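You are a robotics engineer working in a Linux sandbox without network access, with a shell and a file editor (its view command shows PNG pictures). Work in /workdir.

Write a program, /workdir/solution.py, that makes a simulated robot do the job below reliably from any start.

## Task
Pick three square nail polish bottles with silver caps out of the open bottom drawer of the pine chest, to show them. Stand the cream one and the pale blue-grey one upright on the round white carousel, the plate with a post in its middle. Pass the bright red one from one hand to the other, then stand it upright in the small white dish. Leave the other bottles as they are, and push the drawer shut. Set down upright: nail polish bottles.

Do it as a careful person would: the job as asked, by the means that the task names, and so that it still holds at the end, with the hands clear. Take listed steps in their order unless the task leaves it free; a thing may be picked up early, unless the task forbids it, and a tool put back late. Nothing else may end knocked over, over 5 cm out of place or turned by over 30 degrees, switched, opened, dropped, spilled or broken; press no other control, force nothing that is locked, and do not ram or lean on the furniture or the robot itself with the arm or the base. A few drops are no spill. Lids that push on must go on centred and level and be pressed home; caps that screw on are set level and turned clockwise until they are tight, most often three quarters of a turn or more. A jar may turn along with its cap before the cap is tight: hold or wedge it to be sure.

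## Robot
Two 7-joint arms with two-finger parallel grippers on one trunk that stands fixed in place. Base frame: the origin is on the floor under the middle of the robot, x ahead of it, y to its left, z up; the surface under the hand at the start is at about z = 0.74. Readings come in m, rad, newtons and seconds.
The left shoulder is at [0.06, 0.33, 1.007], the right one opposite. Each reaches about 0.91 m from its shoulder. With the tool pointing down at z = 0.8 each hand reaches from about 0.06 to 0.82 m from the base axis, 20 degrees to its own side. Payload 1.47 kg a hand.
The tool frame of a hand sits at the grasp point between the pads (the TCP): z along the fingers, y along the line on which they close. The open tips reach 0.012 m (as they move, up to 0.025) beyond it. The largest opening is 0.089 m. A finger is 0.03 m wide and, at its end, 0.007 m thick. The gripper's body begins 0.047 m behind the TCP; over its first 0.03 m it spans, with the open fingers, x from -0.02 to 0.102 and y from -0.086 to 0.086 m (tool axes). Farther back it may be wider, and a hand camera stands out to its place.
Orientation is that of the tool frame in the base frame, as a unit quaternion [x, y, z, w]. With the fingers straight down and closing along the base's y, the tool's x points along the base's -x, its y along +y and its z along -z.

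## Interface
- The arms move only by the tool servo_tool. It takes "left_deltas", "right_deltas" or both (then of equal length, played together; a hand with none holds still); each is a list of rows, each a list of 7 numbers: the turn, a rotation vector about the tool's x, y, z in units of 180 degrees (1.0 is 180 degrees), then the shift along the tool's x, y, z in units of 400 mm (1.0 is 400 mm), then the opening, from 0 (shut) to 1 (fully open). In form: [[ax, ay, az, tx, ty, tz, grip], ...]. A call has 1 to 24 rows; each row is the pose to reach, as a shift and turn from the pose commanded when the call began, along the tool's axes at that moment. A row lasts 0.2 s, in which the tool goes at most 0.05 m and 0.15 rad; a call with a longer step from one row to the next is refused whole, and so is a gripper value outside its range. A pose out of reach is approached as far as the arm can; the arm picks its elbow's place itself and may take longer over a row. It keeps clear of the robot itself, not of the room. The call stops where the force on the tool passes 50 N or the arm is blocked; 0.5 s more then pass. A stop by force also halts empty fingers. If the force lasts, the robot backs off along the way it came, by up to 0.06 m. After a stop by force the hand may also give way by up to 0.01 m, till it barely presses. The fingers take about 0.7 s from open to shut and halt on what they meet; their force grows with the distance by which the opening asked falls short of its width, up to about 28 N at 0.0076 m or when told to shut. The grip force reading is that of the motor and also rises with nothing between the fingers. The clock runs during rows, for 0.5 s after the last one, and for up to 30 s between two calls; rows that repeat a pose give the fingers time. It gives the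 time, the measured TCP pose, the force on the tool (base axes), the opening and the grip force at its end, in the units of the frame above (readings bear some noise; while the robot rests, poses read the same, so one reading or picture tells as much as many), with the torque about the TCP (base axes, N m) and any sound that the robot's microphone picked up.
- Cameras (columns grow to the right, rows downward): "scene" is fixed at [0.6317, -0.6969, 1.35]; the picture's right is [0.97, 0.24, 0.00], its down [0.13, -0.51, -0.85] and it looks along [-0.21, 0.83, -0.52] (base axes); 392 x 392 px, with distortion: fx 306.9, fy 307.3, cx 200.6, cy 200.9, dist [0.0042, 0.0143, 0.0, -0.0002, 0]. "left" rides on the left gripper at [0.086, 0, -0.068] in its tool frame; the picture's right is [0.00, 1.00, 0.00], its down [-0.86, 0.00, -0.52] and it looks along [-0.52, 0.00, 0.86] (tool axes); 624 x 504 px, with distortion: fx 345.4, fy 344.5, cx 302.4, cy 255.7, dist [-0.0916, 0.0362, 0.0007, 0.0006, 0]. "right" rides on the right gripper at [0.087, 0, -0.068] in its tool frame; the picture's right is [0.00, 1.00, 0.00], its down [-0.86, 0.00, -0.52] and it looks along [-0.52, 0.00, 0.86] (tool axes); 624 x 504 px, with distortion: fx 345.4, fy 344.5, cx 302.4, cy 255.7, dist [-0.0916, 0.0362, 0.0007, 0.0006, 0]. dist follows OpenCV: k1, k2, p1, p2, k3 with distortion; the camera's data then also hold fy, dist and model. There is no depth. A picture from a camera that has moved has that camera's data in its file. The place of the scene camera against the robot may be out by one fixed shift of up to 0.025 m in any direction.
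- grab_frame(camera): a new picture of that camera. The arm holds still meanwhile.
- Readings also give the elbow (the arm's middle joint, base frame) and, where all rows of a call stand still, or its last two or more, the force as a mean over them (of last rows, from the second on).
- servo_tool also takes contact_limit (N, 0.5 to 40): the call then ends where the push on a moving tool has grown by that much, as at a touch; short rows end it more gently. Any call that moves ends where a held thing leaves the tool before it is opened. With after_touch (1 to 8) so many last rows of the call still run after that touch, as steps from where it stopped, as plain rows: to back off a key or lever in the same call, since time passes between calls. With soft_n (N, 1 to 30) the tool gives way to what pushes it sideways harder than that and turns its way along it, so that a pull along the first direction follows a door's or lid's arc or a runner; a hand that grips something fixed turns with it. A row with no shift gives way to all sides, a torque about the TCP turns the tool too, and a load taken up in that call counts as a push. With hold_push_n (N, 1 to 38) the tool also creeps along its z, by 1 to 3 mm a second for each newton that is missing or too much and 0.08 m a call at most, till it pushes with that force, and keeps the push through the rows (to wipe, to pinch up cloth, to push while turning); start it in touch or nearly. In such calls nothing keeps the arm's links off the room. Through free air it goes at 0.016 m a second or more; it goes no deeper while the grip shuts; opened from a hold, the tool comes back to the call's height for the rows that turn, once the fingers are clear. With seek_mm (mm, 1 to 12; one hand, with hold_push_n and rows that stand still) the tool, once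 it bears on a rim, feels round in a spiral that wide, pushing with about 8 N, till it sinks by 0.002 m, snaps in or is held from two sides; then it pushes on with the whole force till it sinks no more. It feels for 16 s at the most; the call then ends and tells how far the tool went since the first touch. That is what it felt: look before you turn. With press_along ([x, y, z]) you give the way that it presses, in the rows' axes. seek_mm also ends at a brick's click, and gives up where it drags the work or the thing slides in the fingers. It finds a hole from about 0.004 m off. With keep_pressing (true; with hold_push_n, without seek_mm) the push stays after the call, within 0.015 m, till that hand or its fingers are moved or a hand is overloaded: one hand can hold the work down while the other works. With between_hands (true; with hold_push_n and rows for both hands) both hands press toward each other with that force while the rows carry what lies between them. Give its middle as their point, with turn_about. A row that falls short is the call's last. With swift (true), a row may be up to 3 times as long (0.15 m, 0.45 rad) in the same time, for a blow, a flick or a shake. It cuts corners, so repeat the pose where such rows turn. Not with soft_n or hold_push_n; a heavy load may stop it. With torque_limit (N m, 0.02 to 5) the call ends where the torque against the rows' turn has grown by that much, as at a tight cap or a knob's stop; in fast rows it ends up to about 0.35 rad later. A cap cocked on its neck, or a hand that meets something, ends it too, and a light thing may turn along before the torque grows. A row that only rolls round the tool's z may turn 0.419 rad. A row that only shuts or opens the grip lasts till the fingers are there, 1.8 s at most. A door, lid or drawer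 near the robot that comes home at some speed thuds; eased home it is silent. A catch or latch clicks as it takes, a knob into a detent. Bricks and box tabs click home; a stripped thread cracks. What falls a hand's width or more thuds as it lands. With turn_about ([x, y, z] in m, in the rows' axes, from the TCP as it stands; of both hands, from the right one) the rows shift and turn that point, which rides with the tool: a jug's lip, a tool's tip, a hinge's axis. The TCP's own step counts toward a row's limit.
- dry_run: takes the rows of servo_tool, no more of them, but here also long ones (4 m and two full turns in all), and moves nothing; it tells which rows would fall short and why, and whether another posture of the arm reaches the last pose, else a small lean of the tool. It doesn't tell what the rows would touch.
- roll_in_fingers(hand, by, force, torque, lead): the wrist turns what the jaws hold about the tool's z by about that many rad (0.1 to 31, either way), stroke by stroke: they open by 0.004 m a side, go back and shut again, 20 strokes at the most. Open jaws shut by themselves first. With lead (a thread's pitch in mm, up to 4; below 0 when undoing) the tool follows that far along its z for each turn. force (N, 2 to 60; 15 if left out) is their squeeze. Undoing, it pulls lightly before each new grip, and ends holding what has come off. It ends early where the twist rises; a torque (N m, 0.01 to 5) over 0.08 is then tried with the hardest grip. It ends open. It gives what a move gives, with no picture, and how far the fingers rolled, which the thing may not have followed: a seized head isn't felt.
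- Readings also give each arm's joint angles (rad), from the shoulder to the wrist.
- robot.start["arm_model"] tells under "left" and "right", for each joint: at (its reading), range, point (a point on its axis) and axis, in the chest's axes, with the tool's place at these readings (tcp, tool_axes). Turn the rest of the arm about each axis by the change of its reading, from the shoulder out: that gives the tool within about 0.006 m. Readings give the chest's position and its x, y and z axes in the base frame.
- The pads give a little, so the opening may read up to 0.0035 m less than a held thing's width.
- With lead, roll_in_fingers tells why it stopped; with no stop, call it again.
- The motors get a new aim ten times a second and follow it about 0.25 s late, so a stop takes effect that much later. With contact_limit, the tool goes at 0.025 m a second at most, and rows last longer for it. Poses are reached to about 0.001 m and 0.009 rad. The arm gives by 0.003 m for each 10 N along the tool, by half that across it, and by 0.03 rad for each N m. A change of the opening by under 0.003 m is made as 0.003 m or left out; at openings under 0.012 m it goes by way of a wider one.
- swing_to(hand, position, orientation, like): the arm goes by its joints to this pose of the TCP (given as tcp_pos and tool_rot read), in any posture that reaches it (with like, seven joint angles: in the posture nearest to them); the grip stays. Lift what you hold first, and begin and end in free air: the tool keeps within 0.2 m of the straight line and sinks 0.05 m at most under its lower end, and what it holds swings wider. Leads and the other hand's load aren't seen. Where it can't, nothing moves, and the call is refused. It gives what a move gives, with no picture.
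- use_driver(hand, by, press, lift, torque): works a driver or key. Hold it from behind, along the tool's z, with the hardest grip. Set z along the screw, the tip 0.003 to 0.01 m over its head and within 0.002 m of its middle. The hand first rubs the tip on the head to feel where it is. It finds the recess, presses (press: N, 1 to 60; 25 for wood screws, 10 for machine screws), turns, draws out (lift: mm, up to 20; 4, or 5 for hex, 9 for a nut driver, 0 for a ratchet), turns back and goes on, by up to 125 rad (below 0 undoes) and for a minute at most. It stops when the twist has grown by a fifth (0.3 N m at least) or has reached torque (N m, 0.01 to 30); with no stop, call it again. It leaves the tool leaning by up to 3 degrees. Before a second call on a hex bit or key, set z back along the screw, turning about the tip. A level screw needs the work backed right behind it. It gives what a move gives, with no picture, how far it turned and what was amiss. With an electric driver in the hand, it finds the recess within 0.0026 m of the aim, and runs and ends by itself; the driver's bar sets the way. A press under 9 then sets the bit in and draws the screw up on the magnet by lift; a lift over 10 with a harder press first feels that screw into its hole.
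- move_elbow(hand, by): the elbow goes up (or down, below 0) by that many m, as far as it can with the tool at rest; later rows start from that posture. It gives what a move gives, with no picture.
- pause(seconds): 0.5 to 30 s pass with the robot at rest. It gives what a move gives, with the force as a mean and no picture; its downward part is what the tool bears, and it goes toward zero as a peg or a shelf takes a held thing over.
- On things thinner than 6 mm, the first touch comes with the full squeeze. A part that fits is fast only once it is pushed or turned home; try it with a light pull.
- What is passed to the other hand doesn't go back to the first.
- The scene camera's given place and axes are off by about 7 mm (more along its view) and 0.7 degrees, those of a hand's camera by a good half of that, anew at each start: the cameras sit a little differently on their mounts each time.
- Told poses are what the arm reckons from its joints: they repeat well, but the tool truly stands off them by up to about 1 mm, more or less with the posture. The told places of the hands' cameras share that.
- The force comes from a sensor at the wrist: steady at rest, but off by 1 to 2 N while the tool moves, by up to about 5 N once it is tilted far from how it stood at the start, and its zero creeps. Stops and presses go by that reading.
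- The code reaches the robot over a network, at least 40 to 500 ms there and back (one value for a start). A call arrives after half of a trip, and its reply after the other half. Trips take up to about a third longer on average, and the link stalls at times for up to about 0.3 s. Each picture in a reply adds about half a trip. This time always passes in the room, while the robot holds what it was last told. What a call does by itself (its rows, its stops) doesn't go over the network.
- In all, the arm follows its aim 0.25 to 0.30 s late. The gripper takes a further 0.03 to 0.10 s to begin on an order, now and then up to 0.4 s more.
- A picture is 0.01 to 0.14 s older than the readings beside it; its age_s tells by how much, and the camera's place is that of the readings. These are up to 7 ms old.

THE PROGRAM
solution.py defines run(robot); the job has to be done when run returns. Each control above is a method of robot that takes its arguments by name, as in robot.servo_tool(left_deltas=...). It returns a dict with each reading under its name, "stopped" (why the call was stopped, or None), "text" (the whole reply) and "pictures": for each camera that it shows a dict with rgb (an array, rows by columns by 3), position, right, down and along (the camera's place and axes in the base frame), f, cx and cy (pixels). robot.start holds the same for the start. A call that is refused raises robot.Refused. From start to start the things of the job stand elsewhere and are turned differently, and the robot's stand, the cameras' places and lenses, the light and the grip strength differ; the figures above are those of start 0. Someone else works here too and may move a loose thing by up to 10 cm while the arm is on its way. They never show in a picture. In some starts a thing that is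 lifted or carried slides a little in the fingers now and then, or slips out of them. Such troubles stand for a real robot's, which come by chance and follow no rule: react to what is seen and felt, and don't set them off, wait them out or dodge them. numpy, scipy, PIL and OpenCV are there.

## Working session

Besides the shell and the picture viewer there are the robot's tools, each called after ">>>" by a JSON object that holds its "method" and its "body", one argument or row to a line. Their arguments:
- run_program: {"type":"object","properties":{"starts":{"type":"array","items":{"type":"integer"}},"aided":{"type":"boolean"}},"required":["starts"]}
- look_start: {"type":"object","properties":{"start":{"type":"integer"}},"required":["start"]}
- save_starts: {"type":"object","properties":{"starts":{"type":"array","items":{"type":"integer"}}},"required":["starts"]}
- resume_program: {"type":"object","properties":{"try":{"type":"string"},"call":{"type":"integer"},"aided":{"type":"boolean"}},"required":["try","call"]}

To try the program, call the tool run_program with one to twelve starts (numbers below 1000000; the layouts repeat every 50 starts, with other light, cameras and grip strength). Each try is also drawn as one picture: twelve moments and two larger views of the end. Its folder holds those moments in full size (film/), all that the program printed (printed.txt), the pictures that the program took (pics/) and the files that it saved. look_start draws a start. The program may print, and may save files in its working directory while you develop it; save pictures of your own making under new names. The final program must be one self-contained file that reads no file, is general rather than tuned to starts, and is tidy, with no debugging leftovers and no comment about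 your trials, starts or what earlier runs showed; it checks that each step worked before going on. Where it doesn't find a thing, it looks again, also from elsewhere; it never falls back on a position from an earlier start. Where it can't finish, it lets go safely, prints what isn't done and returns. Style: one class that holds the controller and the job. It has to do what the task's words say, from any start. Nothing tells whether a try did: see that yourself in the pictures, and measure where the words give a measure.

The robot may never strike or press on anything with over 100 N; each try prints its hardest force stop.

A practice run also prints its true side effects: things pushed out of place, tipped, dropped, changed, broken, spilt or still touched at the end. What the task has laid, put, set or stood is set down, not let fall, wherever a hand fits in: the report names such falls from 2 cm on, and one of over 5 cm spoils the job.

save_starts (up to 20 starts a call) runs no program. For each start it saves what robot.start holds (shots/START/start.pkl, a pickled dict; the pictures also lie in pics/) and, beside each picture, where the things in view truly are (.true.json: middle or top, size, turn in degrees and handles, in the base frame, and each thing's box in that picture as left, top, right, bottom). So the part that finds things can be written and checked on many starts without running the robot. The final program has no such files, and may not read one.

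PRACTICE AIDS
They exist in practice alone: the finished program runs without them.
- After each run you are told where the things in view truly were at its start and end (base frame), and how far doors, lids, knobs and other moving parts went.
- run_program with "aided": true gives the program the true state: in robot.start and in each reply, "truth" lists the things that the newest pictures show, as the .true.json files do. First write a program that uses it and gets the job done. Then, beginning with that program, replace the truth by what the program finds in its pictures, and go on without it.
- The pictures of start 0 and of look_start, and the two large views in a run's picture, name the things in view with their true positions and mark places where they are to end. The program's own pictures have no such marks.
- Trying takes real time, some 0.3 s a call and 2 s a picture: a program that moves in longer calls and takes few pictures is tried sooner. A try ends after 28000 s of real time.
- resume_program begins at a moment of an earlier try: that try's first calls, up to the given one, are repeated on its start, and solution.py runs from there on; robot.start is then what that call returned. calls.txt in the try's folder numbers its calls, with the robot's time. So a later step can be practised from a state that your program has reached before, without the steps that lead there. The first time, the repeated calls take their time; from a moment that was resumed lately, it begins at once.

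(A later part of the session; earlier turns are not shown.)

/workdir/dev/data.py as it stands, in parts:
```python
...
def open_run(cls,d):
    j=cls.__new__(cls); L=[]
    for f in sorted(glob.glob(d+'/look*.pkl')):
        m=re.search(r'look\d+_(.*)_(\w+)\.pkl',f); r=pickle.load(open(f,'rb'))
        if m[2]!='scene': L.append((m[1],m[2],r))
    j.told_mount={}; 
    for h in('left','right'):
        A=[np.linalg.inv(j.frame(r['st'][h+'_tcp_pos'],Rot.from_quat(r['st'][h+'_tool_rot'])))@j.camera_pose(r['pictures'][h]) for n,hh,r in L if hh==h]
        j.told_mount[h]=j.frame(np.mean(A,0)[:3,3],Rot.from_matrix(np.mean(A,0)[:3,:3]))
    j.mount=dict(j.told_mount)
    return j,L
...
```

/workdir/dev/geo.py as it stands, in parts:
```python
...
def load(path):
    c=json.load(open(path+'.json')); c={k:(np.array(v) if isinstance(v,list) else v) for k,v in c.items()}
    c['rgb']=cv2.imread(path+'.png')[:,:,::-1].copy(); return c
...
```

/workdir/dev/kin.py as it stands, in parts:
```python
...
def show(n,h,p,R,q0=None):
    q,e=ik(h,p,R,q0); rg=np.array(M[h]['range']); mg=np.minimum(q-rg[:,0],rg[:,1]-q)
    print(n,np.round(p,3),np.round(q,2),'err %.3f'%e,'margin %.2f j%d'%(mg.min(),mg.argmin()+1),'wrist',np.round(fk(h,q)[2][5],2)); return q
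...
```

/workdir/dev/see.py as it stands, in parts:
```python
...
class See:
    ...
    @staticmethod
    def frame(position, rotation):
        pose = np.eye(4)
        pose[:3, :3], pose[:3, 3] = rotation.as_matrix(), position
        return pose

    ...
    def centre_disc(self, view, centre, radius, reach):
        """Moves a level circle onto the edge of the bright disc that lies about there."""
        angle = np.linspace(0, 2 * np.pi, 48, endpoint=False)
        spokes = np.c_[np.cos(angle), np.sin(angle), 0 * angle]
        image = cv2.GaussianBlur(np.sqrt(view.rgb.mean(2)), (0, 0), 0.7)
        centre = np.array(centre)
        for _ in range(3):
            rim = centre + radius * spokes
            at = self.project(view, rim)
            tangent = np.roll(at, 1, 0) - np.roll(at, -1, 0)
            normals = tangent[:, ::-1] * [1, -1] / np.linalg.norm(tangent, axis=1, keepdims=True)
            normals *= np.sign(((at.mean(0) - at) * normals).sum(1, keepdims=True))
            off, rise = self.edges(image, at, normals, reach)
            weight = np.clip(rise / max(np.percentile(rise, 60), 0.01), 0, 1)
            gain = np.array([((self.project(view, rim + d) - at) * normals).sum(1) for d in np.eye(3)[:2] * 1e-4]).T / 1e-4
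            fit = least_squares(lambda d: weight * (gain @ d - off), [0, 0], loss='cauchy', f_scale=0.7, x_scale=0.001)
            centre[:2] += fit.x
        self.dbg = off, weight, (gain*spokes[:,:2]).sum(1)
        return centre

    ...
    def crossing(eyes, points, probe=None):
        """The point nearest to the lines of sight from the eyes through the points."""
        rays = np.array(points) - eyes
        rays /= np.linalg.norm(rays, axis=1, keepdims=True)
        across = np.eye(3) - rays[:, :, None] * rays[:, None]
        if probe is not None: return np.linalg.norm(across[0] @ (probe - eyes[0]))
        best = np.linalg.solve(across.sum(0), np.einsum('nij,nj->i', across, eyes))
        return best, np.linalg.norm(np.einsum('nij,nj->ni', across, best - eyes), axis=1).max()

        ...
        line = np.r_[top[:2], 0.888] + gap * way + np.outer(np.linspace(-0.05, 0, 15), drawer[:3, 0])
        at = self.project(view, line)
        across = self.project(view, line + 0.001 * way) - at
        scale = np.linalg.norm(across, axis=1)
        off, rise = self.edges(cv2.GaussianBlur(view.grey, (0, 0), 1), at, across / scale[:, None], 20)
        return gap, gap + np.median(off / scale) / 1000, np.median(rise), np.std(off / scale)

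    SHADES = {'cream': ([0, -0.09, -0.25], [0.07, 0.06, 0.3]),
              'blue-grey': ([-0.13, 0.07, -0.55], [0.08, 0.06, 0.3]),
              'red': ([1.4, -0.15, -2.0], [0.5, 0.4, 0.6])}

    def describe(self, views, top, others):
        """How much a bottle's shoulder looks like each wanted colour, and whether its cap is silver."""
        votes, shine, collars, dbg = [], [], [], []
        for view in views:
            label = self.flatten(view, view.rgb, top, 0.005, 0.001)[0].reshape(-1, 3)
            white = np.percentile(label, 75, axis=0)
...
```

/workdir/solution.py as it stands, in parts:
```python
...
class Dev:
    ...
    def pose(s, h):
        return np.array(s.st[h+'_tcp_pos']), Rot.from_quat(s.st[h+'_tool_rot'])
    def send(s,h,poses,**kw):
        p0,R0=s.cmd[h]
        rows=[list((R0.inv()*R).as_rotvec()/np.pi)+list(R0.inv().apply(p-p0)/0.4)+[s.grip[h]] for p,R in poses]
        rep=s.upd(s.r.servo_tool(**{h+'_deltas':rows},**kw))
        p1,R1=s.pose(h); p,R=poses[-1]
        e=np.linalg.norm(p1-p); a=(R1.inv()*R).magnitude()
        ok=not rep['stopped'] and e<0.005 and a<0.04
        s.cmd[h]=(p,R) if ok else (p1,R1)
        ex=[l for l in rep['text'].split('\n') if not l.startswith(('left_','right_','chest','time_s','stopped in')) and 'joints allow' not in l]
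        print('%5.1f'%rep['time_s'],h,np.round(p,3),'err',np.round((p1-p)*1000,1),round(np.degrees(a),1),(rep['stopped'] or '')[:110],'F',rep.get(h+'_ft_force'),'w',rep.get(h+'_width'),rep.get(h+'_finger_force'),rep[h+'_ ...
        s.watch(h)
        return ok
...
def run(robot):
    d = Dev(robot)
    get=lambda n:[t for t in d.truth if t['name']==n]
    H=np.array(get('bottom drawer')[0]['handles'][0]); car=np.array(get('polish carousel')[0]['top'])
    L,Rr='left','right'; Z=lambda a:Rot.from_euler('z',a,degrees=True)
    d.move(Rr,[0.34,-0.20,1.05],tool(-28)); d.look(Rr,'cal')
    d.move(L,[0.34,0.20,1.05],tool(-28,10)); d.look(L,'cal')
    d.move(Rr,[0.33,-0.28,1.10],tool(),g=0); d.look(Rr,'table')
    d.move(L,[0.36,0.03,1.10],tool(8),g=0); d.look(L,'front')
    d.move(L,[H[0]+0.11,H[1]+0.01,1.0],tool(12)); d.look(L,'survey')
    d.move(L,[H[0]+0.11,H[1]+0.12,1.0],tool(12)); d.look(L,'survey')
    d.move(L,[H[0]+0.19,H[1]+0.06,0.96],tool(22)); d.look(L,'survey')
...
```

```bash
cd /workdir; cat > dev/job.py <<'E'
"""Show three nail polish bottles from the open bottom drawer of a chest, then shut the drawer.

The hand cameras are first checked against the fingertips. They then find the drawer's pine front, the
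carousel and the dish, and the bottles by the white labels on their caps and the colour of their shoulders.
Bottles leave the drawer by their caps, and everything is set down and pushed home by touch.
Poses are 4 x 4 matrices in the base frame; lengths are in metres, tilts and headings in degrees.
"""
import itertools
from types import SimpleNamespace

import cv2
import numpy as np
from scipy.optimize import least_squares
from scipy.spatial.transform import Rotation


class PolishShow:
    # The hand: widest opening, reach of the nearly shut tips, thickness of a finger at its rib, and the
    # straight edges of an open finger's outline (tool x, distance from the pad, tool z).
    WIDEST, TIP, FINGER = 0.0887, 0.025, 0.014
    OUTLINE = np.array([[[15, 7.4, 1], [15, 7.4, 9]], [[15, 6, 11.9], [15, 3, 11.9]],
                        [[10, -0.1, 11.8], [-10, -0.1, 11.8]], [[-14.5, 0, 7], [-14.5, 0, -6]]]) / 1000
    SIDE = {'left': 1, 'right': -1}
    ELBOW_UP = {'left': [0.6, -0.2, -0.3, 2.0, 0.15, 1.8, -2.65], 'right': [0.5, -0.2, -0.15, 2.0, 0.15, 1.8, -2.8]}

    # The things. The drawer's frame lies at the middle of its front's lower edge, with x into the drawer.
    TABLE = 0.74
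    FRONT_EDGE, FRONT_WIDTH, FRONT_HEIGHT = TABLE + 0.037, 0.348, 0.148
    DRAWER_FLOOR, WALL_TOP, WALL_SIDE = TABLE + 0.061, TABLE + 0.148, 0.149
    PLATES = {'carousel': SimpleNamespace(radius=0.084, rim=TABLE + 0.036, floor=TABLE + 0.018),
              'dish': SimpleNamespace(radius=0.0535, rim=TABLE + 0.024, floor=TABLE + 0.008)}
    BOTTLE, CAP, LABEL = 0.074, 0.01, 0.0091
    # Mean and spread of log(red / green), log(blue / green) and log(green), with the label as white.
    SHADES = {'cream': ([0, -0.09, -0.25], [0.07, 0.06, 0.3]),
              'blue-grey': ([-0.11, 0.05, -0.48], [0.08, 0.06, 0.3]),
              'red': ([1.45, -0.2, -2.0], [0.5, 0.4, 0.6])}

    def __init__(self, robot):
        self.robot = robot
        self.state = dict(robot.start)
        self.aim = {hand: self.measured(hand) for hand in self.SIDE}
        self.opening = {hand: self.state[hand + '_width'] for hand in self.SIDE}
        self.told_mount = {hand: np.linalg.inv(self.aim[hand]) @ self.camera_pose(robot.start['pictures'][hand])
                           for hand in self.SIDE}
        self.mount = dict(self.told_mount)
        self.load = dict.fromkeys(self.SIDE)  # the foot of a held bottle, in the tool's frame
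        self.drawer = None
        self.drawer_out = None
        self.place = {}
        self.carousel_heading = None

    # ------------------------------------------------------------------ poses

    @staticmethod
    def frame(position, rotation):
        pose = np.eye(4)
        pose[:3, :3], pose[:3, 3] = rotation.as_matrix(), position
        return pose

    @classmethod
    def level(cls, position, heading=0):
        return cls.frame(position, Rotation.from_euler('z', heading, degrees=True))

    @classmethod
    def tool(cls, position, tilt=0, heading=0):
        """A tool that points down, leaning by the tilt towards the heading."""
        return cls.frame(position, Rotation.from_euler('ZY', [heading, 180 - tilt], degrees=True))

    @classmethod
    def raised(cls, pose, height):
        return cls.level([0, 0, height]) @ pose

    @staticmethod
    def carry(pose, points):
        return np.asarray(points) @ pose[:3, :3].T + pose[:3, 3]

    @staticmethod
    def between(start, end):
        """The turn (as a rotation vector) and the shift from one pose to another, in the first one's axes."""
        step = np.linalg.inv(start) @ end
        return Rotation.from_matrix(step[:3, :3]).as_rotvec(), step[:3, 3]

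    # ------------------------------------------------------------------ motion

    def measured(self, hand):
        return self.frame(self.state[hand + '_tcp_pos'], Rotation.from_quat(self.state[hand + '_tool_rot']))

    def rows(self, hand, poses):
        grip = min(1.0, max(0.0, self.opening[hand] / self.WIDEST))
        steps = [self.between(self.aim[hand], pose) for pose in poses]
        return {hand + '_deltas': [[*(turn / np.pi).tolist(), *(shift / 0.4).tolist(), grip] for turn, shift in steps]}

    def in_reach(self, hand, poses):
        return 'fall short' not in self.robot.dry_run(**self.rows(hand, poses))['text']

    def settle(self, hand, pose, reply):
        """Takes in the reply to a move, and tells whether the hand got to the pose."""
        self.state.update(reply)
        turn, shift = self.between(pose, self.measured(hand))
        give = 0.005 + 0.0005 * np.linalg.norm(self.state[hand + '_ft_force'])
        arrived = not reply['stopped'] and np.linalg.norm(shift) < give and np.linalg.norm(turn) < 0.05
        self.aim[hand] = pose if arrived else self.measured(hand)
        if self.load[hand] is not None and self.state[hand + '_width'] < 0.01:
            self.load[hand] = None
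            raise RuntimeError(f'the bottle slipped out of the {hand} hand')
        return arrived

    def play(self, hand, poses, **options):
        return self.settle(hand, poses[-1], self.robot.servo_tool(**self.rows(hand, poses), **options))

    def glide(self, hand, pose, step=0.03, **options):
        """Goes straight to a pose, starting and ending gently; False if something ended the move early."""
        start = self.aim[hand]
        turn, shift = self.between(start, pose)
        count = int(np.ceil(max(np.linalg.norm(shift) / step, np.linalg.norm(turn) / 0.11)))
        shares = np.cumsum([0.4] + [1] * count + [0.4] if count > 1 else [1])
        poses = [start @ self.frame(shift * share, Rotation.from_rotvec(turn * share)) for share in shares / shares[-1]]
        return all(self.play(hand, poses[k:k + 24], **options) for k in range(0, len(poses), 24))

    def go(self, hand, pose, step=0.03):
        if not self.glide(hand, pose, step):
            raise RuntimeError(f'the {hand} hand did not get to {np.round(pose[:3, 3], 3)}')

    def jaws(self, hand, width):
        self.opening[hand] = width
        self.play(hand, [self.aim[hand]])
        return self.state[hand + '_width']

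    def rise(self, hand):
        """Goes straight up until the hand, and what it holds, is above the things around it."""
        pose = self.aim[hand]
        height = self.TABLE + (0.22 if self.load[hand] is None else 0.28)
        if pose[2, 3] < height - 0.005:
            self.glide(hand, self.raised(pose, height - pose[2, 3]), 0.015)

    def park(self, hand):
        self.rise(hand)
        self.go(hand, self.tool([0.34, 0.25 * self.SIDE[hand], self.TABLE + 0.33], 5, 10))

    # ------------------------------------------------------------------ pictures

    @classmethod
    def camera_pose(cls, picture):
        axes = np.array([picture['right'], picture['down'], picture['along']]).T
        return cls.frame(picture['position'], Rotation.from_matrix(axes))

    def view_of(self, hand, picture):
        tool = self.camera_pose(picture) @ np.linalg.inv(self.told_mount[hand])
        rgb = np.asarray(picture['rgb'], np.float32)
        return SimpleNamespace(rgb=rgb, grey=np.log(rgb.mean(2) + 12), lens=picture, tool=tool, eye=tool @ self.mount[hand])

    def look(self, hand):
        """A new picture. Its camera's place tells the hand's pose more finely than the readings do."""
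        view = self.view_of(hand, self.robot.grab_frame(camera=hand)['pictures'][hand])
        self.aim[hand] = view.tool
        return view

    def look_from(self, hand, pose):
        self.glide(hand, pose)
        return self.look(hand)

    @staticmethod
    def pixels(lens, points):
        """The pixels of points that are given in the camera's axes."""
        depth = np.maximum(points[..., 2], 1e-3)
        x, y = np.clip(points[..., 0] / depth, -2, 2), np.clip(points[..., 1] / depth, -2, 2)
        k1, k2, p1, p2, k3 = lens['dist']
        r2 = x * x + y * y
        gain = 1 + r2 * (k1 + r2 * (k2 + r2 * k3))
        u = x * gain + 2 * p1 * x * y + p2 * (r2 + 2 * x * x)
        v = y * gain + 2 * p2 * x * y + p1 * (r2 + 2 * y * y)
        return np.stack([lens['f'] * u + lens['cx'], lens['fy'] * v + lens['cy']], -1)

    def project(self, view, points):
        return self.pixels(view.lens, self.carry(np.linalg.inv(view.eye), points))

    @staticmethod
    def sample(image, pixels):
        """The image's values at a table of pixels; NaN outside it."""
        return cv2.remap(image, pixels.astype(np.float32), None, cv2.INTER_LINEAR, borderValue=[np.nan] * 4)

    def flatten(self, view, image, middle, half, step):
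        """The image laid onto a level square, and the square's points. Rows run along x, columns along y."""
        count = round(half / step)
        x, y = np.mgrid[-count:count + 1, -count:count + 1] * step
        grid = np.stack([x, y, np.zeros_like(x)], -1) + middle
        return self.sample(image, self.project(view, grid)), grid

    def edges(self, image, pixels, normals, reach):
        """Along each normal: how many pixels off the image brightens most steeply, and how steeply."""
        steps = np.arange(-reach, reach + 0.01, 0.25)
        image, normals = cv2.GaussianBlur(image, (0, 0), 0.7), normals[:, None]
        at = pixels[:, None] + normals * steps[:, None]
        slope = np.nan_to_num(self.sample(image, at + normals) - self.sample(image, at - normals))
        steepest = slope.max(1, keepdims=True)
        weight = np.maximum(slope - 0.6 * steepest, 1e-9) * (np.abs(steps - steps[slope.argmax(1), None]) <= 2)
        return weight @ steps / weight.sum(1), steepest[:, 0]

    def discs(self, view, middle, half, radius, least):
        """Bright level discs of a radius around a point, best first: (share of the rim that shows, middle)."""
        cells = max(16, round(radius / 0.0015))
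        flat, grid = self.flatten(view, cv2.GaussianBlur(view.grey, (0, 0), 0.8), middle, half + 1.2 * radius, radius / cells)
        slopes = np.nan_to_num(np.gradient(flat))
        slopes /= np.hypot(*slopes) + 0.025
        offsets = np.mgrid[-cells - 2:cells + 3, -cells - 2:cells + 3]
        ring = np.exp(-((np.hypot(*offsets) - cells) / 0.8) ** 2)
        score = sum(cv2.filter2D(slope, -1, -offset / cells * ring / ring.sum()) for slope, offset in zip(slopes, offsets))
        score *= np.abs(grid - middle).max(-1) <= half
        peaks = (score > least) & (score == cv2.dilate(score, np.ones((2 * cells + 1, 2 * cells + 1))))
        return sorted(((share, self.fit_circle(view, at, radius)) for share, at in zip(score[peaks], grid[peaks])),
                      key=lambda disc: -disc[0])

    def fit_circle(self, view, middle, radius):
        """Moves a level circle onto the edge of the bright disc that lies about there."""
        angle = np.linspace(0, 2 * np.pi, 48, endpoint=False)
        spokes = radius * np.c_[np.cos(angle), np.sin(angle), 0 * angle]
        image = np.sqrt(view.rgb.mean(2))
        for _ in range(3):
            at = self.project(view, middle + spokes)
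            tangents = np.roll(at, 1, 0) - np.roll(at, -1, 0)
            inward = tangents[:, ::-1] * [1, -1] / (np.linalg.norm(tangents, axis=1, keepdims=True) + 1e-9)
            inward *= np.sign(((at.mean(0) - at) * inward).sum(1, keepdims=True))
            off, steepness = self.edges(image, at, inward, 3)
            weight = np.clip(steepness / max(np.percentile(steepness, 60), 0.01), 0, 1)
            per_mm = np.array([((self.project(view, middle + spokes + mm) - at) * inward).sum(1) for mm in np.eye(3)[:2] / 1000]).T
            fit = least_squares(lambda shift: weight * (per_mm @ shift - off), [0, 0], loss='cauchy', f_scale=0.7)
            middle = middle + np.r_[fit.x, 0] / 1000
        return middle

    @staticmethod
    def off_sight(sight, point):
        """How far a point lies from a line of sight, which is a view and a point seen in it."""
        view, seen = sight
        ray = seen - view.eye[:3, 3]
        return np.linalg.norm(np.cross(ray, point - seen)) / np.linalg.norm(ray)

    @staticmethod
    def crossing(sights):
        """The point nearest to some lines of sight."""
        points = np.array([seen for _, seen in sights])
        rays = points - [view.eye[:3, 3] for view, _ in sights]
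        rays /= np.linalg.norm(rays, axis=1, keepdims=True)
        across = np.eye(3) - rays[:, :, None] * rays[:, None]
        return np.linalg.lstsq(across.sum(0), np.einsum('nij,nj->i', across, points), rcond=None)[0]

    @staticmethod
    def pine(colours):
        """From 0 to 1, how much warmer than grey the colours are."""
        return np.nan_to_num(np.clip((np.log((colours[..., 0] + 5) / (colours[..., 2] + 5)) - 0.1) / 0.25, 0, 1))

    # ------------------------------------------------------------------ finding things

    def fit_mount(self, hand, view):
        """Corrects the camera's place on the hand by where the open fingertips show; False if they don't."""
        start, end = (self.OUTLINE + [0, self.WIDEST / 2, 0]).transpose(1, 0, 2)
        shares = np.linspace(0, 1, 8)[:, None, None]
        finger = np.stack([start + (end - start) * (shares + more) for more in (0, 0.01)]).reshape(2, -1, 3)
        both = np.concatenate([finger, finger * [1, -1, 1]], 1)
        points, onward = self.carry(np.linalg.inv(self.told_mount[hand]), both)
        tangents = self.pixels(view.lens, onward) - self.pixels(view.lens, points)
        outward = tangents[:, ::-1] * [-1, 1] * np.sign(both[0, :, 1:2]) / np.linalg.norm(tangents, axis=1, keepdims=True)

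        def mount_error(motion):
            return self.frame(motion[:3], Rotation.from_rotvec(motion[3:]))

        def outline(motion):
            return self.pixels(view.lens, self.carry(mount_error(motion), points))

        shifts = np.mgrid[-13:14, -13:14, -20:21:2].reshape(3, -1).T / 1000
        at, soft = self.pixels(view.lens, points + shifts[:, None]), cv2.GaussianBlur(view.grey, (0, 0), 2)
        contrast = np.nan_to_num(self.sample(soft, at + 3 * outward) - self.sample(soft, at - 3 * outward)).mean(1)
        motion = np.r_[shifts[contrast.argmax()], 0, 0, 0]
        for reach in (5, 3):
            at = outline(motion)
            seen = at + outward * self.edges(view.rgb.mean(2), at, outward, reach)[0][:, None]
            fit = least_squares(lambda m: np.r_[((outline(m) - seen) * outward).sum(1), m[3:] / 0.005], motion,
                                loss='soft_l1', f_scale=0.5, x_scale=0.001)
            motion = fit.x
        good = contrast.max() > 0.4 and np.percentile(np.abs(fit.fun), 75) < 0.8
        if good:
            self.mount[hand] = self.told_mount[hand] @ np.linalg.inv(mount_error(motion))
        return good

    def over_table(self, hand, x, y):
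        """A pose from which the hand's camera looks straight down, with the table behind the fingertips."""
        return self.tool([x, y, self.TABLE + 0.31], -28, 10 if hand == 'left' else 0)

    def wake(self, hand):
        """Brings an arm into a posture with room in all joints and checks its camera."""
        pose = self.over_table(hand, 0.34, 0.2 * self.SIDE[hand])
        self.jaws(hand, self.WIDEST)
        self.settle(hand, pose, self.robot.swing_to(
            hand=hand, position=pose[:3, 3].tolist(), orientation=Rotation.from_matrix(pose[:3, :3]).as_quat().tolist(),
            like=self.ELBOW_UP[hand]))
        for x, y in ((0.34, 0.2), (0.3, 0.13), (0.32, 0.27), (0.28, 0.2)):
            view = self.look_from(hand, self.over_table(hand, x, y * self.SIDE[hand]))
            if self.fit_mount(hand, view):
                return self.view_of(hand, view.lens)
        raise RuntimeError(f'the {hand} camera does not show its fingertips')

    def spot_plate(self, name, views):
        plate = self.PLATES[name]
        found = [disc for view in views for disc in self.discs(view, [0.4, 0, plate.rim], 0.55, plate.radius, 0.66)]
        return max(found, key=lambda disc: disc[0])[1] if found else None

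    def find_plate(self, name, hand, views=()):
        """Finds the dish or the carousel in the given views, or else looks for it with an empty hand."""
        middle = self.spot_plate(name, views)
        for x, y in ((0.36, 0.2), (0.36, 0.02), (0.38, -0.1), (0.36, 0.36), (0.3, 0.1)):
            if middle is None:
                self.opening[hand] = 0
                middle = self.spot_plate(name, [self.look_from(hand, self.over_table(hand, x, y * self.SIDE[hand]))])
        if middle is None:
            raise RuntimeError(f'the {name} is nowhere to be seen')
        self.place[name] = middle

    def spot_drawer(self, view):
        """The drawer's frame, by the lower edge of its pine front and that edge's two ends."""
        step, band, end = 0.002, 0.016, self.FRONT_WIDTH / 2
        flat, grid = self.flatten(view, view.rgb, [0.55, 0, self.FRONT_EDGE], 0.5, step)
        wood = self.pine(flat / np.nanmedian(flat[:len(flat) // 2], axis=(0, 1)) * 128)
        x, y = np.mgrid[-60:61, -100:101] * step
        best, drawer = 0.8, None
        for heading in range(-25, 26):
            cos, sin = np.cos(np.radians(heading)), np.sin(np.radians(heading))
            deep, wide = x * cos + y * sin, np.abs(y * cos - x * sin)
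            behind, before = (deep > 0) & (deep < band), (deep < 0) & (deep > -band)
            parts = ((behind & (wide < end), 1), (before & (wide < end), -1),
                     (behind & (wide < end) & (wide > end - band), 0.3), (behind & (wide > end) & (wide < end + band), -0.3))
            score = cv2.filter2D(wood, -1, sum(weight * part / part.sum() for part, weight in parts))
            if score.max() > best:
                best, drawer = score.max(), self.level(grid.reshape(-1, 3)[score.argmax()], heading)
        return drawer

    def find_drawer(self):
        self.opening['left'] = 0
        for x, y, tilt in ((0.36, 0.03, 8), (0.33, 0.15, 12), (0.33, -0.06, 12), (0.28, 0.05, 0)):
            self.drawer = self.spot_drawer(self.look_from('left', self.tool([x, y, self.TABLE + 0.36], tilt)))
            if self.drawer is not None:
                return
        raise RuntimeError('the drawer is nowhere to be seen')

    def spot_chest(self, view):
        """How far the drawer stands out: where the pine above its opening begins. None if that doesn't show."""
        deep, wide = np.mgrid[0.03:0.34:0.001, -0.13:0.131:0.01]
        points = self.carry(self.drawer, np.stack([deep, wide, np.full_like(deep, self.FRONT_HEIGHT + 0.003)], -1))
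        colours = self.sample(view.rgb, self.project(view, points))
        wood = (self.pine(colours) * (colours[..., 1] > 60)).mean(1)
        onset = np.convolve(wood, np.repeat([1, -1], 15) / 15, 'valid')
        return deep[onset.argmax() + 15, 0] if onset.max() > 0.25 else None

    def labels(self, views, middle, half):
        """The cap labels that two or more views agree on, each as its lines of sight."""
        sights = [(view, seen) for view in views for _, seen in self.discs(view, middle, half, self.LABEL, 0.55)]
        groups = []
        for pair in itertools.combinations(sights, 2):
            if pair[0][0] is not pair[1][0] and np.linalg.norm(pair[0][1] - pair[1][1]) < 0.015:
                top = self.crossing(pair)
                misses = np.array([self.off_sight(sight, top) for sight in sights])
                agree = np.flatnonzero(misses < 0.0013)
                if len(agree) > 1 and abs(top[2] - middle[2]) < 0.011:
                    groups.append((-len(agree), misses[agree].mean(), agree.tolist()))
        found, used = [], set()
        for *_, agree in sorted(groups):
            if used.isdisjoint(agree):
                used.update(agree)
                found.append([sights[k] for k in agree])
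        return found

    @staticmethod
    def band(view, top, radius, depths, spread):
        """Points round a bottle's axis, at depths under its top, on the side that faces the camera."""
        towards = view.eye[:3, 3] - top
        angles = np.arctan2(towards[1], towards[0]) + np.linspace(-spread, spread, 15)
        depth, angle = np.meshgrid(depths, angles, indexing='ij')
        return top + np.stack([radius * np.cos(angle), radius * np.sin(angle), -depth], -1)

    def in_sight(self, view, points, tops):
        """Which of the points are not hidden by the caps that have these tops."""
        rays = view.eye[:3, 3] - points
        clear = np.ones(points.shape[:-1], bool)
        for top, depth in itertools.product(tops, np.arange(0, 0.04, 0.004)):
            share = (top[2] - depth - points[..., 2:]) / rays[..., 2:]
            clear &= (share[..., 0] < 0) | (np.linalg.norm((points + share * rays - top)[..., :2], axis=-1) > self.CAP + 0.0015)
        return clear

    def likeness(self, colour, views, top, others=()):
        """From 0 to 1, how much the bottle under a label looks like the silver-capped one of a colour."""
        votes, streaks, collars = [], [], []
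        for view in views:
            white = np.percentile(self.flatten(view, view.rgb, top, 0.005, 0.001)[0], 75, axis=(0, 1))
            bands = (self.band(view, top, self.CAP, np.linspace(0.008, 0.024, 5), 1.0),
                     self.band(view, top, self.CAP, np.linspace(0.028, 0.036, 9), 0.6),
                     self.band(view, top, 0.0112, np.linspace(0.038, 0.042, 5), 0.9))
            cap, collar, shoulder = (np.log((self.sample(view.rgb, self.project(view, band)) + 2) / (white + 2)) for band in bands)
            if not white.min() > 45 or np.isnan(shoulder).any():
                continue
            streaks.append(np.median(np.abs(np.diff(cap, 2, axis=1)).max(2).mean(1)))
            collars.append(np.median(collar.mean(2), axis=1).min())
            red, green, blue = shoulder.transpose(2, 0, 1)
            shade, clear = np.stack([red - green, blue - green, green], -1), self.in_sight(view, bands[2], others)
            votes.append([np.mean(clear * np.exp(-0.5 * (((shade - mean) / spread) ** 2).sum(-1)))
                          for mean, spread in self.SHADES.values()])
        if not votes or np.median(streaks) < 0.16 or min(collars) > -1.7:  # no mirror cap over a black collar
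            return 0
        best = dict(zip(self.SHADES, np.max(votes, 0)))
        return best[colour] if best[colour] == max(best.values()) else 0

    def find_bottle(self, colour):
        """Looks over the drawer, and again from other places if need be; gives the lines of sight to the label."""
        rounds = (((0.09, 0, 0.225, 12), (0.09, 0.07, 0.225, 12), (0.17, 0.06, 0.185, 22), (0.17, 0.12, 0.185, 22)),
                  ((0.12, 0.14, 0.205, 15), (0.13, 0.03, 0.205, 15), (0.15, -0.03, 0.195, 22), (0.05, 0.1, 0.225, 8)))
        middle = np.r_[self.carry(self.drawer, [0.15, 0, 0])[:2], self.DRAWER_FLOOR + self.BOTTLE]
        self.rise('left')
        self.opening['left'] = 0
        views = []
        for places in rounds:
            for *place, tilt in places:
                views.append(self.look_from('left', self.drawer @ self.tool(place, tilt)))
                self.drawer_out = self.drawer_out or self.spot_chest(views[-1])
            labels = self.labels(views, middle, 0.15)
            tops = [self.crossing(sights) for sights in labels]
            scores = [self.likeness(colour, views, top, [other for other in tops if other is not top]) for top in tops]
            if max(scores, default=0) > 0.18:
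                return labels[int(np.argmax(scores))]
        raise RuntimeError(f'the {colour} bottle is not standing in the drawer')

    def wall_beside(self, view, top):
        """The way to the drawer's nearer side wall, and how far that is from a cap's middle."""
        across = self.carry(np.linalg.inv(self.drawer), top)[1]
        way, gap = self.drawer[:3, 1] * np.sign(across), self.WALL_SIDE - abs(across)
        if gap < 0.04:
            line = np.r_[top[:2], self.WALL_TOP] + gap * way + np.outer(np.linspace(-0.05, 0, 15), self.drawer[:3, 0])
            at = self.project(view, line)
            per_mm = self.project(view, line + way / 1000) - at
            scale = np.linalg.norm(per_mm, axis=1)
            off, steepness = self.edges(view.grey, at, per_mm / scale[:, None], 24)
            if np.median(steepness) > 0.08:
                gap += np.median(off / scale) / 1000
        return way, gap

    # ------------------------------------------------------------------ handling bottles

    def cap_grip(self, top, tilt, heading):
        """The tool's pose with the top 14 mm of a cap between the fingertips."""
        return self.level(top, heading) @ self.tool([-0.002, 0, 0], tilt) @ self.level([0, 0, 0.014 - self.TIP])

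    def spot_label(self, view, top, half):
        found = self.discs(view, top, half, self.LABEL, 0.42)
        if not found:
            raise RuntimeError('the bottle is not standing where it should')
        return found[0][1]

    def pick(self, hand, colour, sights):
        """Takes a standing bottle by its cap and lifts it clear of its neighbours."""
        top = self.crossing(sights)
        heading = np.degrees(np.arctan2(self.drawer[1, 0], self.drawer[0, 0]))
        for tilt in (25, 29, 34, 40):
            if self.in_reach(hand, [self.raised(self.cap_grip(top, tilt, heading), height) for height in (0.06, 0, 0.085)]):
                break
        self.opening[hand] = 0.026
        self.go(hand, self.raised(self.cap_grip(top, tilt, heading), 0.08))
        self.go(hand, self.raised(self.cap_grip(top, tilt, heading), 0.055))
        view = self.look(hand)
        seen = self.spot_label(view, top, 0.006)
        if self.likeness(colour, [view], seen) < 0.1:
            raise RuntimeError(f'from close by, the bottle is not the {colour} one')
        if self.off_sight((view, seen), top) < 0.0025:
            top = self.crossing(sights + [(view, seen)])
        top = self.spot_label(view, top, 0.007)
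        way, gap = self.wall_beside(view, top)
        self.reach_round(hand, top, tilt, heading, way, gap)
        if not 0.014 < self.jaws(hand, 0) < 0.024:
            self.jaws(hand, 0.026)
            raise RuntimeError('the fingers did not close on the cap')
        self.load[hand] = np.linalg.inv(self.aim[hand]) @ self.level(top - [0, 0, self.BOTTLE], heading)
        self.go(hand, self.raised(self.aim[hand], 0.085), 0.008)
        self.go(hand, self.level([-0.05, 0, 0.065]) @ self.aim[hand], 0.02)

    def reach_round(self, hand, top, tilt, heading, way, gap):
        """Lowers the fingers round a cap. Beside a wall, one of them has to pass midway between the two."""
        play = np.clip((gap - self.CAP - self.FINGER) / 2, 0.0008, 0.003)
        if play < 0.0025:
            self.jaws(hand, 0.035)
            self.jaws(hand, 2 * self.CAP + play + 0.003)
        for nudge in (0, -0.0009, 0.0009, -0.0017):
            sideways = way * (self.CAP + play + nudge - self.state[hand + '_width'] / 2)
            self.go(hand, self.raised(self.cap_grip(top + sideways, tilt, heading), 0.035))
            middle = (top + self.spot_label(self.look(hand), top, 0.004)) / 2
            grip = self.cap_grip(middle + sideways, tilt, heading)
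            heights = np.r_[0.033, 0.032, np.linspace(0.029, 0, 9)]
            self.play(hand, [self.raised(grip, height) for height in heights], contact_limit=4)
            if self.aim[hand][2, 3] < grip[2, 3] + 0.004:
                return
            self.go(hand, self.raised(self.aim[hand], grip[2, 3] + 0.045 - self.aim[hand][2, 3]), 0.01)
        raise RuntimeError('the fingers do not get down round the cap')

    def holding(self, hand, foot, heading):
        """The tool's pose that puts the held bottle's foot at a point."""
        return self.level(foot, heading) @ np.linalg.inv(self.load[hand])

    def hand_over(self):
        """The left hand shows the bottle by its cap, and the right one takes the body from the far side."""
        foot, heading = np.array([0.33, -0.07, self.TABLE + 0.12]), -45
        self.go('left', self.holding('left', foot + [0.04, 0, 0.09], heading))
        self.go('left', self.holding('left', foot, heading), 0.02)
        grip = self.level(foot, heading) @ self.tool([0, 0, 0.025], -55) @ self.level([0, 0, -0.012])
        self.opening['right'] = 0.06
        self.go('right', grip @ self.level([0, 0, -0.07]))
        self.look('right')
        self.look('left')
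        if not self.glide('right', grip, 0.005, contact_limit=5) or not 0.027 < self.jaws('right', 0) < 0.046:
            self.jaws('right', 0.06)
            self.go('right', grip @ self.level([0, 0, -0.07]), 0.015)
            raise RuntimeError('the right hand did not get hold of the bottle')
        self.load = {'left': None, 'right': np.linalg.inv(grip) @ self.level(foot, heading + 180)}
        self.jaws('left', 0.04)
        self.go('left', self.aim['left'] @ self.level([0, 0, -0.07]), 0.015)
        self.park('left')
        self.jaws('right', 0)

    def touch_down(self, hand, foot, heading):
        """Lowers the held bottle until it stands, lets it go, and draws the hand off it."""
        for _ in range(3):
            if self.glide(hand, self.holding(hand, foot - [0, 0, 0.015], heading), 0.003, contact_limit=3):
                raise RuntimeError('nothing bears the bottle there')
            height = (self.aim[hand] @ self.load[hand])[2, 3] - foot[2]
            if height < 0.004:
                break
        if height > 0.015:
            raise RuntimeError('something is in the way under the bottle')
        by_cap = self.state[hand + '_width'] < 0.025
        self.load[hand] = None
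        self.jaws(hand, self.state[hand + '_width'] + 0.018)
        self.go(hand, self.raised(self.aim[hand], 0.055) if by_cap else self.aim[hand] @ self.level([0, 0, -0.06]), 0.012)

    def approach(self, hand, name, offset, headings):
        """The first heading at which the hand can bring its bottle down onto its spot on a plate, and that spot."""
        for heading in headings:
            foot = np.r_[self.carry(self.level(self.place[name], heading), offset)[:2], self.PLATES[name].floor]
            above = max(0.1, (self.aim[hand] @ self.load[hand])[2, 3] - foot[2])
            path = [self.holding(hand, foot + [0, 0, height], heading) for height in (above, 0.03, -0.015)]
            if self.in_reach(hand, path):
                return foot, heading, path
        raise RuntimeError(f'the {hand} hand cannot reach the {name}')

    def bring(self, hand, name, offset, headings):
        """Carries the held bottle to just above a plate and makes sure that the plate is still there."""
        plate, other = self.PLATES[name], 'right' if hand == 'left' else 'left'
        for _ in range(4):
            foot, heading, path = self.approach(hand, name, offset, headings())
            self.go(hand, path[0], 0.025)
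            self.go(hand, path[1], 0.02)
            if self.discs(self.look(hand), self.place[name], 0.008, plate.radius, 0.28):
                return foot, heading
            before = self.place[name]
            self.go(hand, path[0], 0.02)
            self.go(hand, self.holding(hand, [0.33, 0.3 * self.SIDE[hand], self.TABLE + 0.22], heading), 0.025)
            self.find_plate(name, other)
            self.park(other)
        raise RuntimeError(f'the {name} does not stay where it is seen')

    def dish_headings(self):
        """Headings for the right hand at the dish: easy for the arm, with the hand clear of the drawer's front."""
        dish = self.place['dish']
        easy = np.degrees(np.arctan2(dish[1] + 0.33, dish[0] - 0.06)) + 60
        outline = [[-0.04, -0.075, 0], [-0.12, -0.055, 0], [-0.25, -0.05, 0]]

        def cost(heading):
            depth = self.carry(np.linalg.inv(self.drawer) @ self.level(dish, heading), outline)[:, 0].max()
            return abs(heading - easy) + 3000 * max(0, depth + 0.05)
        return sorted(range(20, 150, 10), key=cost)

    # ------------------------------------------------------------------ the job

    def survey(self):
        views = [self.wake(hand) for hand in ('right', 'left')]
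        self.find_plate('dish', 'right', views)
        self.park('right')
        self.find_plate('carousel', 'left', views)
        self.find_drawer()

    def show_on_carousel(self, colour, side):
        if self.load['left'] is None:
            self.pick('left', colour, self.find_bottle(colour))
        headings = [60, 45, 75, 30, 90, 15]
        if self.carousel_heading is not None:  # the second bottle goes across the post from the first
            headings = sorted(range(0, 100, 5), key=lambda heading: abs(heading - self.carousel_heading))[:7]
        foot, heading = self.bring('left', 'carousel', [-0.028, 0.038 * side, 0], lambda: headings)
        self.touch_down('left', foot, heading)
        self.carousel_heading = heading
        self.spot_label(self.look('left'), foot + [0, 0, self.BOTTLE], 0.015)

    def show_in_dish(self, colour):
        if self.load['right'] is None:
            if self.load['left'] is None:
                self.pick('left', colour, self.find_bottle(colour))
            self.hand_over()
        foot, heading = self.bring('right', 'dish', [0, 0, 0], self.dish_headings)
        self.touch_down('right', foot, heading)
        view = self.look('right')
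        top = self.spot_label(view, foot + [0, 0, self.BOTTLE], 0.015)
        dish = self.PLATES['dish']
        if not self.discs(view, np.r_[top[:2], dish.rim], 0.018, dish.radius, 0.4):
            raise RuntimeError('the bottle does not stand in the dish')
        self.park('right')

    def shut_drawer(self):
        """Pushes the drawer's front beside its knob with the shut fingertips, until it is home."""
        def pushing(depth):
            return self.drawer @ self.tool([depth - 0.0096, 0.06, 0.108], 50) @ self.level([0, 0, -self.TIP])

        def depth_now():
            return self.carry(np.linalg.inv(self.drawer), self.aim['left'][:3, 3] - pushing(0)[:3, 3] + self.drawer[:3, 3])[0]

        out = self.drawer_out or 0.3
        self.rise('left')
        self.opening['left'] = 0
        self.go('left', self.raised(pushing(-0.04), 0.12))
        self.go('left', pushing(-0.02))
        self.glide('left', pushing(0.02), 0.003, contact_limit=2)
        start, limit = depth_now(), 25
        for _ in range(4):
            before = depth_now()
            self.glide('left', pushing(start + out + 0.025), 0.004, contact_limit=limit)
            if depth_now() > start + out - 0.008 or depth_now() < before + 0.002 and limit == 40:
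                break
            limit = 40
        travel = depth_now() - start
        self.go('left', pushing(depth_now() - 0.04))
        self.go('left', self.raised(pushing(depth_now() - 0.1), 0.08))
        if self.drawer_out and travel < out - 0.008:
            raise RuntimeError(f'the drawer sticks {out - travel:.3f} m short of shut')

    def attempt(self, title, step, *details, tries=4):
        """Does a step, and takes it up again after a setback."""
        for _ in range(tries):
            try:
                step(*details)
                return True
            except (RuntimeError, self.robot.Refused) as trouble:
                print(f'{title}: {trouble}')
        print(f'Not done: {title}')
        return False

    def run(self):
        if self.attempt('find the drawer, the carousel and the dish', self.survey, tries=2):
            self.attempt('stand the cream bottle on the carousel', self.show_on_carousel, 'cream', 1)
            self.attempt('stand the blue-grey bottle on the carousel', self.show_on_carousel, 'blue-grey', -1)
            self.attempt('pass the red bottle on and stand it in the dish', self.show_in_dish, 'red')
            self.attempt('shut the drawer', self.shut_drawer, tries=1)
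        for hand in self.SIDE:
            self.attempt(f'take the {hand} hand clear', self.park, hand, tries=2)


def run(robot):
    PolishShow(robot).run()
E
cat > dev/hook.py <<'E'


# ---- development hook
import pickle as _pk, inspect as _ins, traceback as _tb
class _Spy:
    def __init__(s, robot):
        s._r = robot; s.start = robot.start; s.Refused = robot.Refused; s.f = open('log.txt', 'w'); s.n = 0; s.tl = []; s.st = dict(robot.start); s.job = None
        _pk.dump(robot.start, open('start.pkl', 'wb'))
    def __getattr__(s, name):
        def call(**kw):
            who = [f.function for f in _ins.stack(0)[1:9] if f.function not in ('play', 'glide', '<genexpr>', 'look', 'look_from', 'go', 'attempt', 'run', 'in_reach', '<listcomp>', '<lambda>')]
            rep = getattr(s._r, name)(**kw); s.st.update(rep)
            st = {k: v for k, v in s.st.items() if k.startswith(('left', 'right', 'time'))}
            if name == 'grab_frame':
                s.n += 1; rep['st'] = st; rep['told'] = s.job.told_mount; rep['mount'] = dict(s.job.mount); rep['drawer'] = s.job.drawer
                _pk.dump(rep, open(f'look{s.n:02d}_{who[0]}_{kw["camera"]}.pkl', 'wb')); print('  look', s.n, who[0], file=s.f, flush=True)
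            elif name == 'dry_run':
                if 'fall short' in rep['text']: print('  dry', who[0], rep['text'][:200].replace('\n', ' '), file=s.f, flush=True)
            else:
                h = kw.get('hand') or ('left' if 'left_deltas' in kw else 'right')
                ex = [l[:90] for l in rep['text'].split('\n') if not l.startswith(('left_', 'right_', 'chest', 'time_s', 'stopped in')) and 'joints allow' not in l]
                stop = rep['stopped'] or ''
                print('%5.1f' % rep['time_s'], '/'.join(who[:2]), h[0], rep[h + '_tcp_pos'], 'F', rep[h + '_ft_force'], 'w', rep[h + '_width'], 'TOUCH' if 'as was asked' in stop else stop[:90], 'q', [round(q, 1) for q in rep[h + '_joint angles']], ex or '', file=s.f, flush=True)
                if 'truth' in s.st:
                    s.tl.append((rep['time_s'], st, s.st['truth'])); _pk.dump(s.tl, open('truthlog.pkl', 'wb'))
            return rep
        return call
def run(robot):
    spy = _Spy(robot); job = PolishShow(spy); spy.job = job
    for nm in ('likeness', 'wall_beside', 'spot_label', 'spot_chest', 'spot_plate', 'fit_mount'):
        def wrap(f, nm=nm):
            def g(*a, **k):
                r = f(*a, **k)
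                if nm != 'likeness' or r > 0.05: print('    ', nm, np.round(r, 4).tolist() if isinstance(r, (float, np.ndarray)) else r, file=spy.f, flush=True)
                return r
            return g
        setattr(job, nm, wrap(getattr(job, nm)))
    job.run()
E
cat dev/job.py dev/hook.py > solution.py; python3 -c "
import sys; sys.path.insert(0,'dev')
import numpy as np, job, base
print(np.abs(job.PolishShow.tool([0,0,0],25,40)[:3,:3]-base.tool(25,40).as_matrix()).max())"
```

```text
1.1102230246251565e-16
```

>>> {"method": "run_program", "body": {
  "starts": [16,11],
  "aided": true
}}

```text
start 16: the program ran to its end; ended at 350 s after 211 calls; force stops 0; side effects: none; picture: runs/009_start16/film.png
truly, at the start (base frame, m): nail polish bottle middle [0.716, 0.175, 0.827], turned -78.0 degrees; polish carousel top [0.36, 0.25, 0.758], turned -90.0 degrees; nail polish bottle middle [0.752, 0.167, 0.828], turned -84.0 degrees; nail polish bottle middle [0.739, 0.125, 0.828], turned -90.0 degrees; trinket dish middle [0.354, 0.02, 0.752], turned 161.0 degrees; bottom drawer middle [0.693, 0.053, 0.831], slid to 0.253 (shut 0.0, open 0.27); brush cap middle [0.602, 0.175, 0.84], turned -94.0 degrees; carousel plate middle [0.36, 0.25, 0.767], turned to -0.0 degrees (shut 0.0, open 360.0); brush cap middle [0.575, 0.145, 0.84], turned -94.0 degrees; swatch plate middle [0.5, 0.34, 0.745], turned -90.0 degrees; brush cap middle [0.573, 0.111, 0.84], turned -94.0 degrees; nail polish bottle middle [0.602, 0.175, 0.827], turned -94.0 degrees; nail polish bottle middle [0.575, 0.145, 0.827], turned -94.0 degrees; buffing block middle [0.58, 0.34, 0.752], turned -86.0 degrees; brush cap middle [0.567, 0.021, 0.84], turned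 -94.0 degrees; brush cap middle [0.595, -0.062, 0.836], turned -60.0 degrees
truly, at the end (base frame, m): nail polish bottle middle [0.311, 0.241, 0.784], turned -18.0 degrees; nail polish bottle middle [0.378, 0.205, 0.785], turned -24.0 degrees; nail polish bottle middle [0.357, 0.02, 0.774], turned -170.0 degrees; trinket dish middle [0.354, 0.02, 0.752], turned 161.0 degrees; bottom drawer middle [0.946, 0.053, 0.831], slid to -0.0 (shut 0.0, open 0.27); brush cap middle [0.311, 0.241, 0.8], turned -18.0 degrees; brush cap middle [0.378, 0.205, 0.801], turned -24.0 degrees; carousel plate middle [0.36, 0.25, 0.767], turned to 0.5 degrees (shut 0.0, open 360.0); brush cap middle [0.357, 0.02, 0.791], turned -170.0 degrees; practice nail middle [0.51, -0.26, 0.753], turned -90.0 degrees; practice nail middle [0.51, -0.2, 0.753], turned -90.0 degrees; swatch plate middle [0.5, 0.34, 0.745], turned -90.0 degrees; practice nail middle [0.51, -0.32, 0.753], turned -90.0 degrees; brush cap middle [0.62, -0.195, 0.78], turned -90.0 degrees; buffing block middle [0.58, 0.34, 0.752], turned -86.0 degrees; foam pad middle [0.51, -0.45, 0.75]
truly, parts that move: bottom drawer slides from 0 (shut) to 270 (open) mm: 253 at the start, -0 to 253 on the way, -0 at the end; carousel plate turns from 0 (shut) to 360 (open) degrees: -0 at the start, -0 to 0.6 on the way, 0.5 at the end
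stand the cream bottle on the carousel: the bottle is not standing where it should
stand the cream bottle on the carousel: the cream bottle is not standing in the drawer
stand the cream bottle on the carousel: the cream bottle is not standing in the drawer
stand the cream bottle on the carousel: the cream bottle is not standing in the drawer
Not done: stand the cream bottle on the carousel
pass the red bottle on and stand it in the dish: the bottle is not standing where it should
pass the red bottle on and stand it in the dish: the red bottle is not standing in the drawer
pass the red bottle on and stand it in the dish: the red bottle is not standing in the drawer
pass the red bottle on and stand it in the dish: the red bottle is not standing in the drawer
Not done: pass the red bottle on and stand it in the dish

start 11: the program ran to its end; ended at 212 s after 134 calls; force stops 0; side effects: none; picture: runs/009_start11/film.png
truly, at the start (base frame, m): nail polish bottle middle [0.716, 0.174, 0.827], turned -78.0 degrees; polish carousel top [0.36, 0.25, 0.758], turned -90.0 degrees; nail polish bottle middle [0.752, 0.166, 0.828], turned -84.0 degrees; nail polish bottle middle [0.739, 0.125, 0.828], turned -90.0 degrees; trinket dish middle [0.338, 0.041, 0.752], turned -147.0 degrees; bottom drawer middle [0.693, 0.052, 0.831], slid to 0.253 (shut 0.0, open 0.27); brush cap middle [0.567, 0.021, 0.84], turned -94.0 degrees; brush cap middle [0.595, -0.062, 0.836], turned -60.0 degrees; brush cap middle [0.57, 0.065, 0.84], turned -94.0 degrees; brush cap middle [0.595, 0.029, 0.84], turned -94.0 degrees; nail polish bottle middle [0.567, 0.021, 0.826], turned -94.0 degrees; brush cap middle [0.596, 0.057, 0.84], turned -94.0 degrees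; brush cap middle [0.573, 0.111, 0.84], turned -94.0 degrees; brush cap middle [0.598, 0.085, 0.84], turned -94.0 degrees; nail polish bottle middle [0.57, 0.065, 0.826], turned -94.0 degrees; brush cap middle [0.631, -0.019, 0.833], turned -120.0 degrees
truly, at the end (base frame, m): nail polish bottle middle [0.312, 0.241, 0.784], turned -18.0 degrees; nail polish bottle middle [0.379, 0.204, 0.785], turned -17.0 degrees; nail polish bottle middle [0.338, 0.043, 0.774], turned -159.0 degrees; trinket dish middle [0.338, 0.041, 0.752], turned -147.0 degrees; bottom drawer middle [0.946, 0.052, 0.831], slid to 0.0 (shut 0.0, open 0.27); brush cap middle [0.312, 0.241, 0.8], turned -18.0 degrees; brush cap middle [0.379, 0.204, 0.801], turned -17.0 degrees; carousel plate middle [0.36, 0.25, 0.767], turned to 0.3 degrees (shut 0.0, open 360.0); brush cap middle [0.338, 0.043, 0.791], turned -159.0 degrees; practice nail middle [0.51, -0.26, 0.753], turned -90.0 degrees; practice nail middle [0.51, -0.2, 0.753], turned -90.0 degrees; practice nail middle [0.51, -0.32, 0.753], turned -90.0 degrees; swatch plate middle [0.5, 0.34, 0.745], turned -90.0 degrees; brush cap middle [0.62, -0.195, 0.78], turned -90.0 degrees; buffing block middle [0.58, 0.34, 0.752], turned -86.0 degrees; foam pad middle [0.51, -0.45, 0.75]
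truly, parts that move: bottom drawer slides from 0 (shut) to 270 (open) mm: 253 at the start, -0 to 253 on the way, 0 at the end; carousel plate turns from 0 (shut) to 360 (open) degrees: -0 at the start, -0.4 to 0.3 on the way, 0.3 at the end
stand the blue-grey bottle on the carousel: the bottle slipped out of the left hand
```

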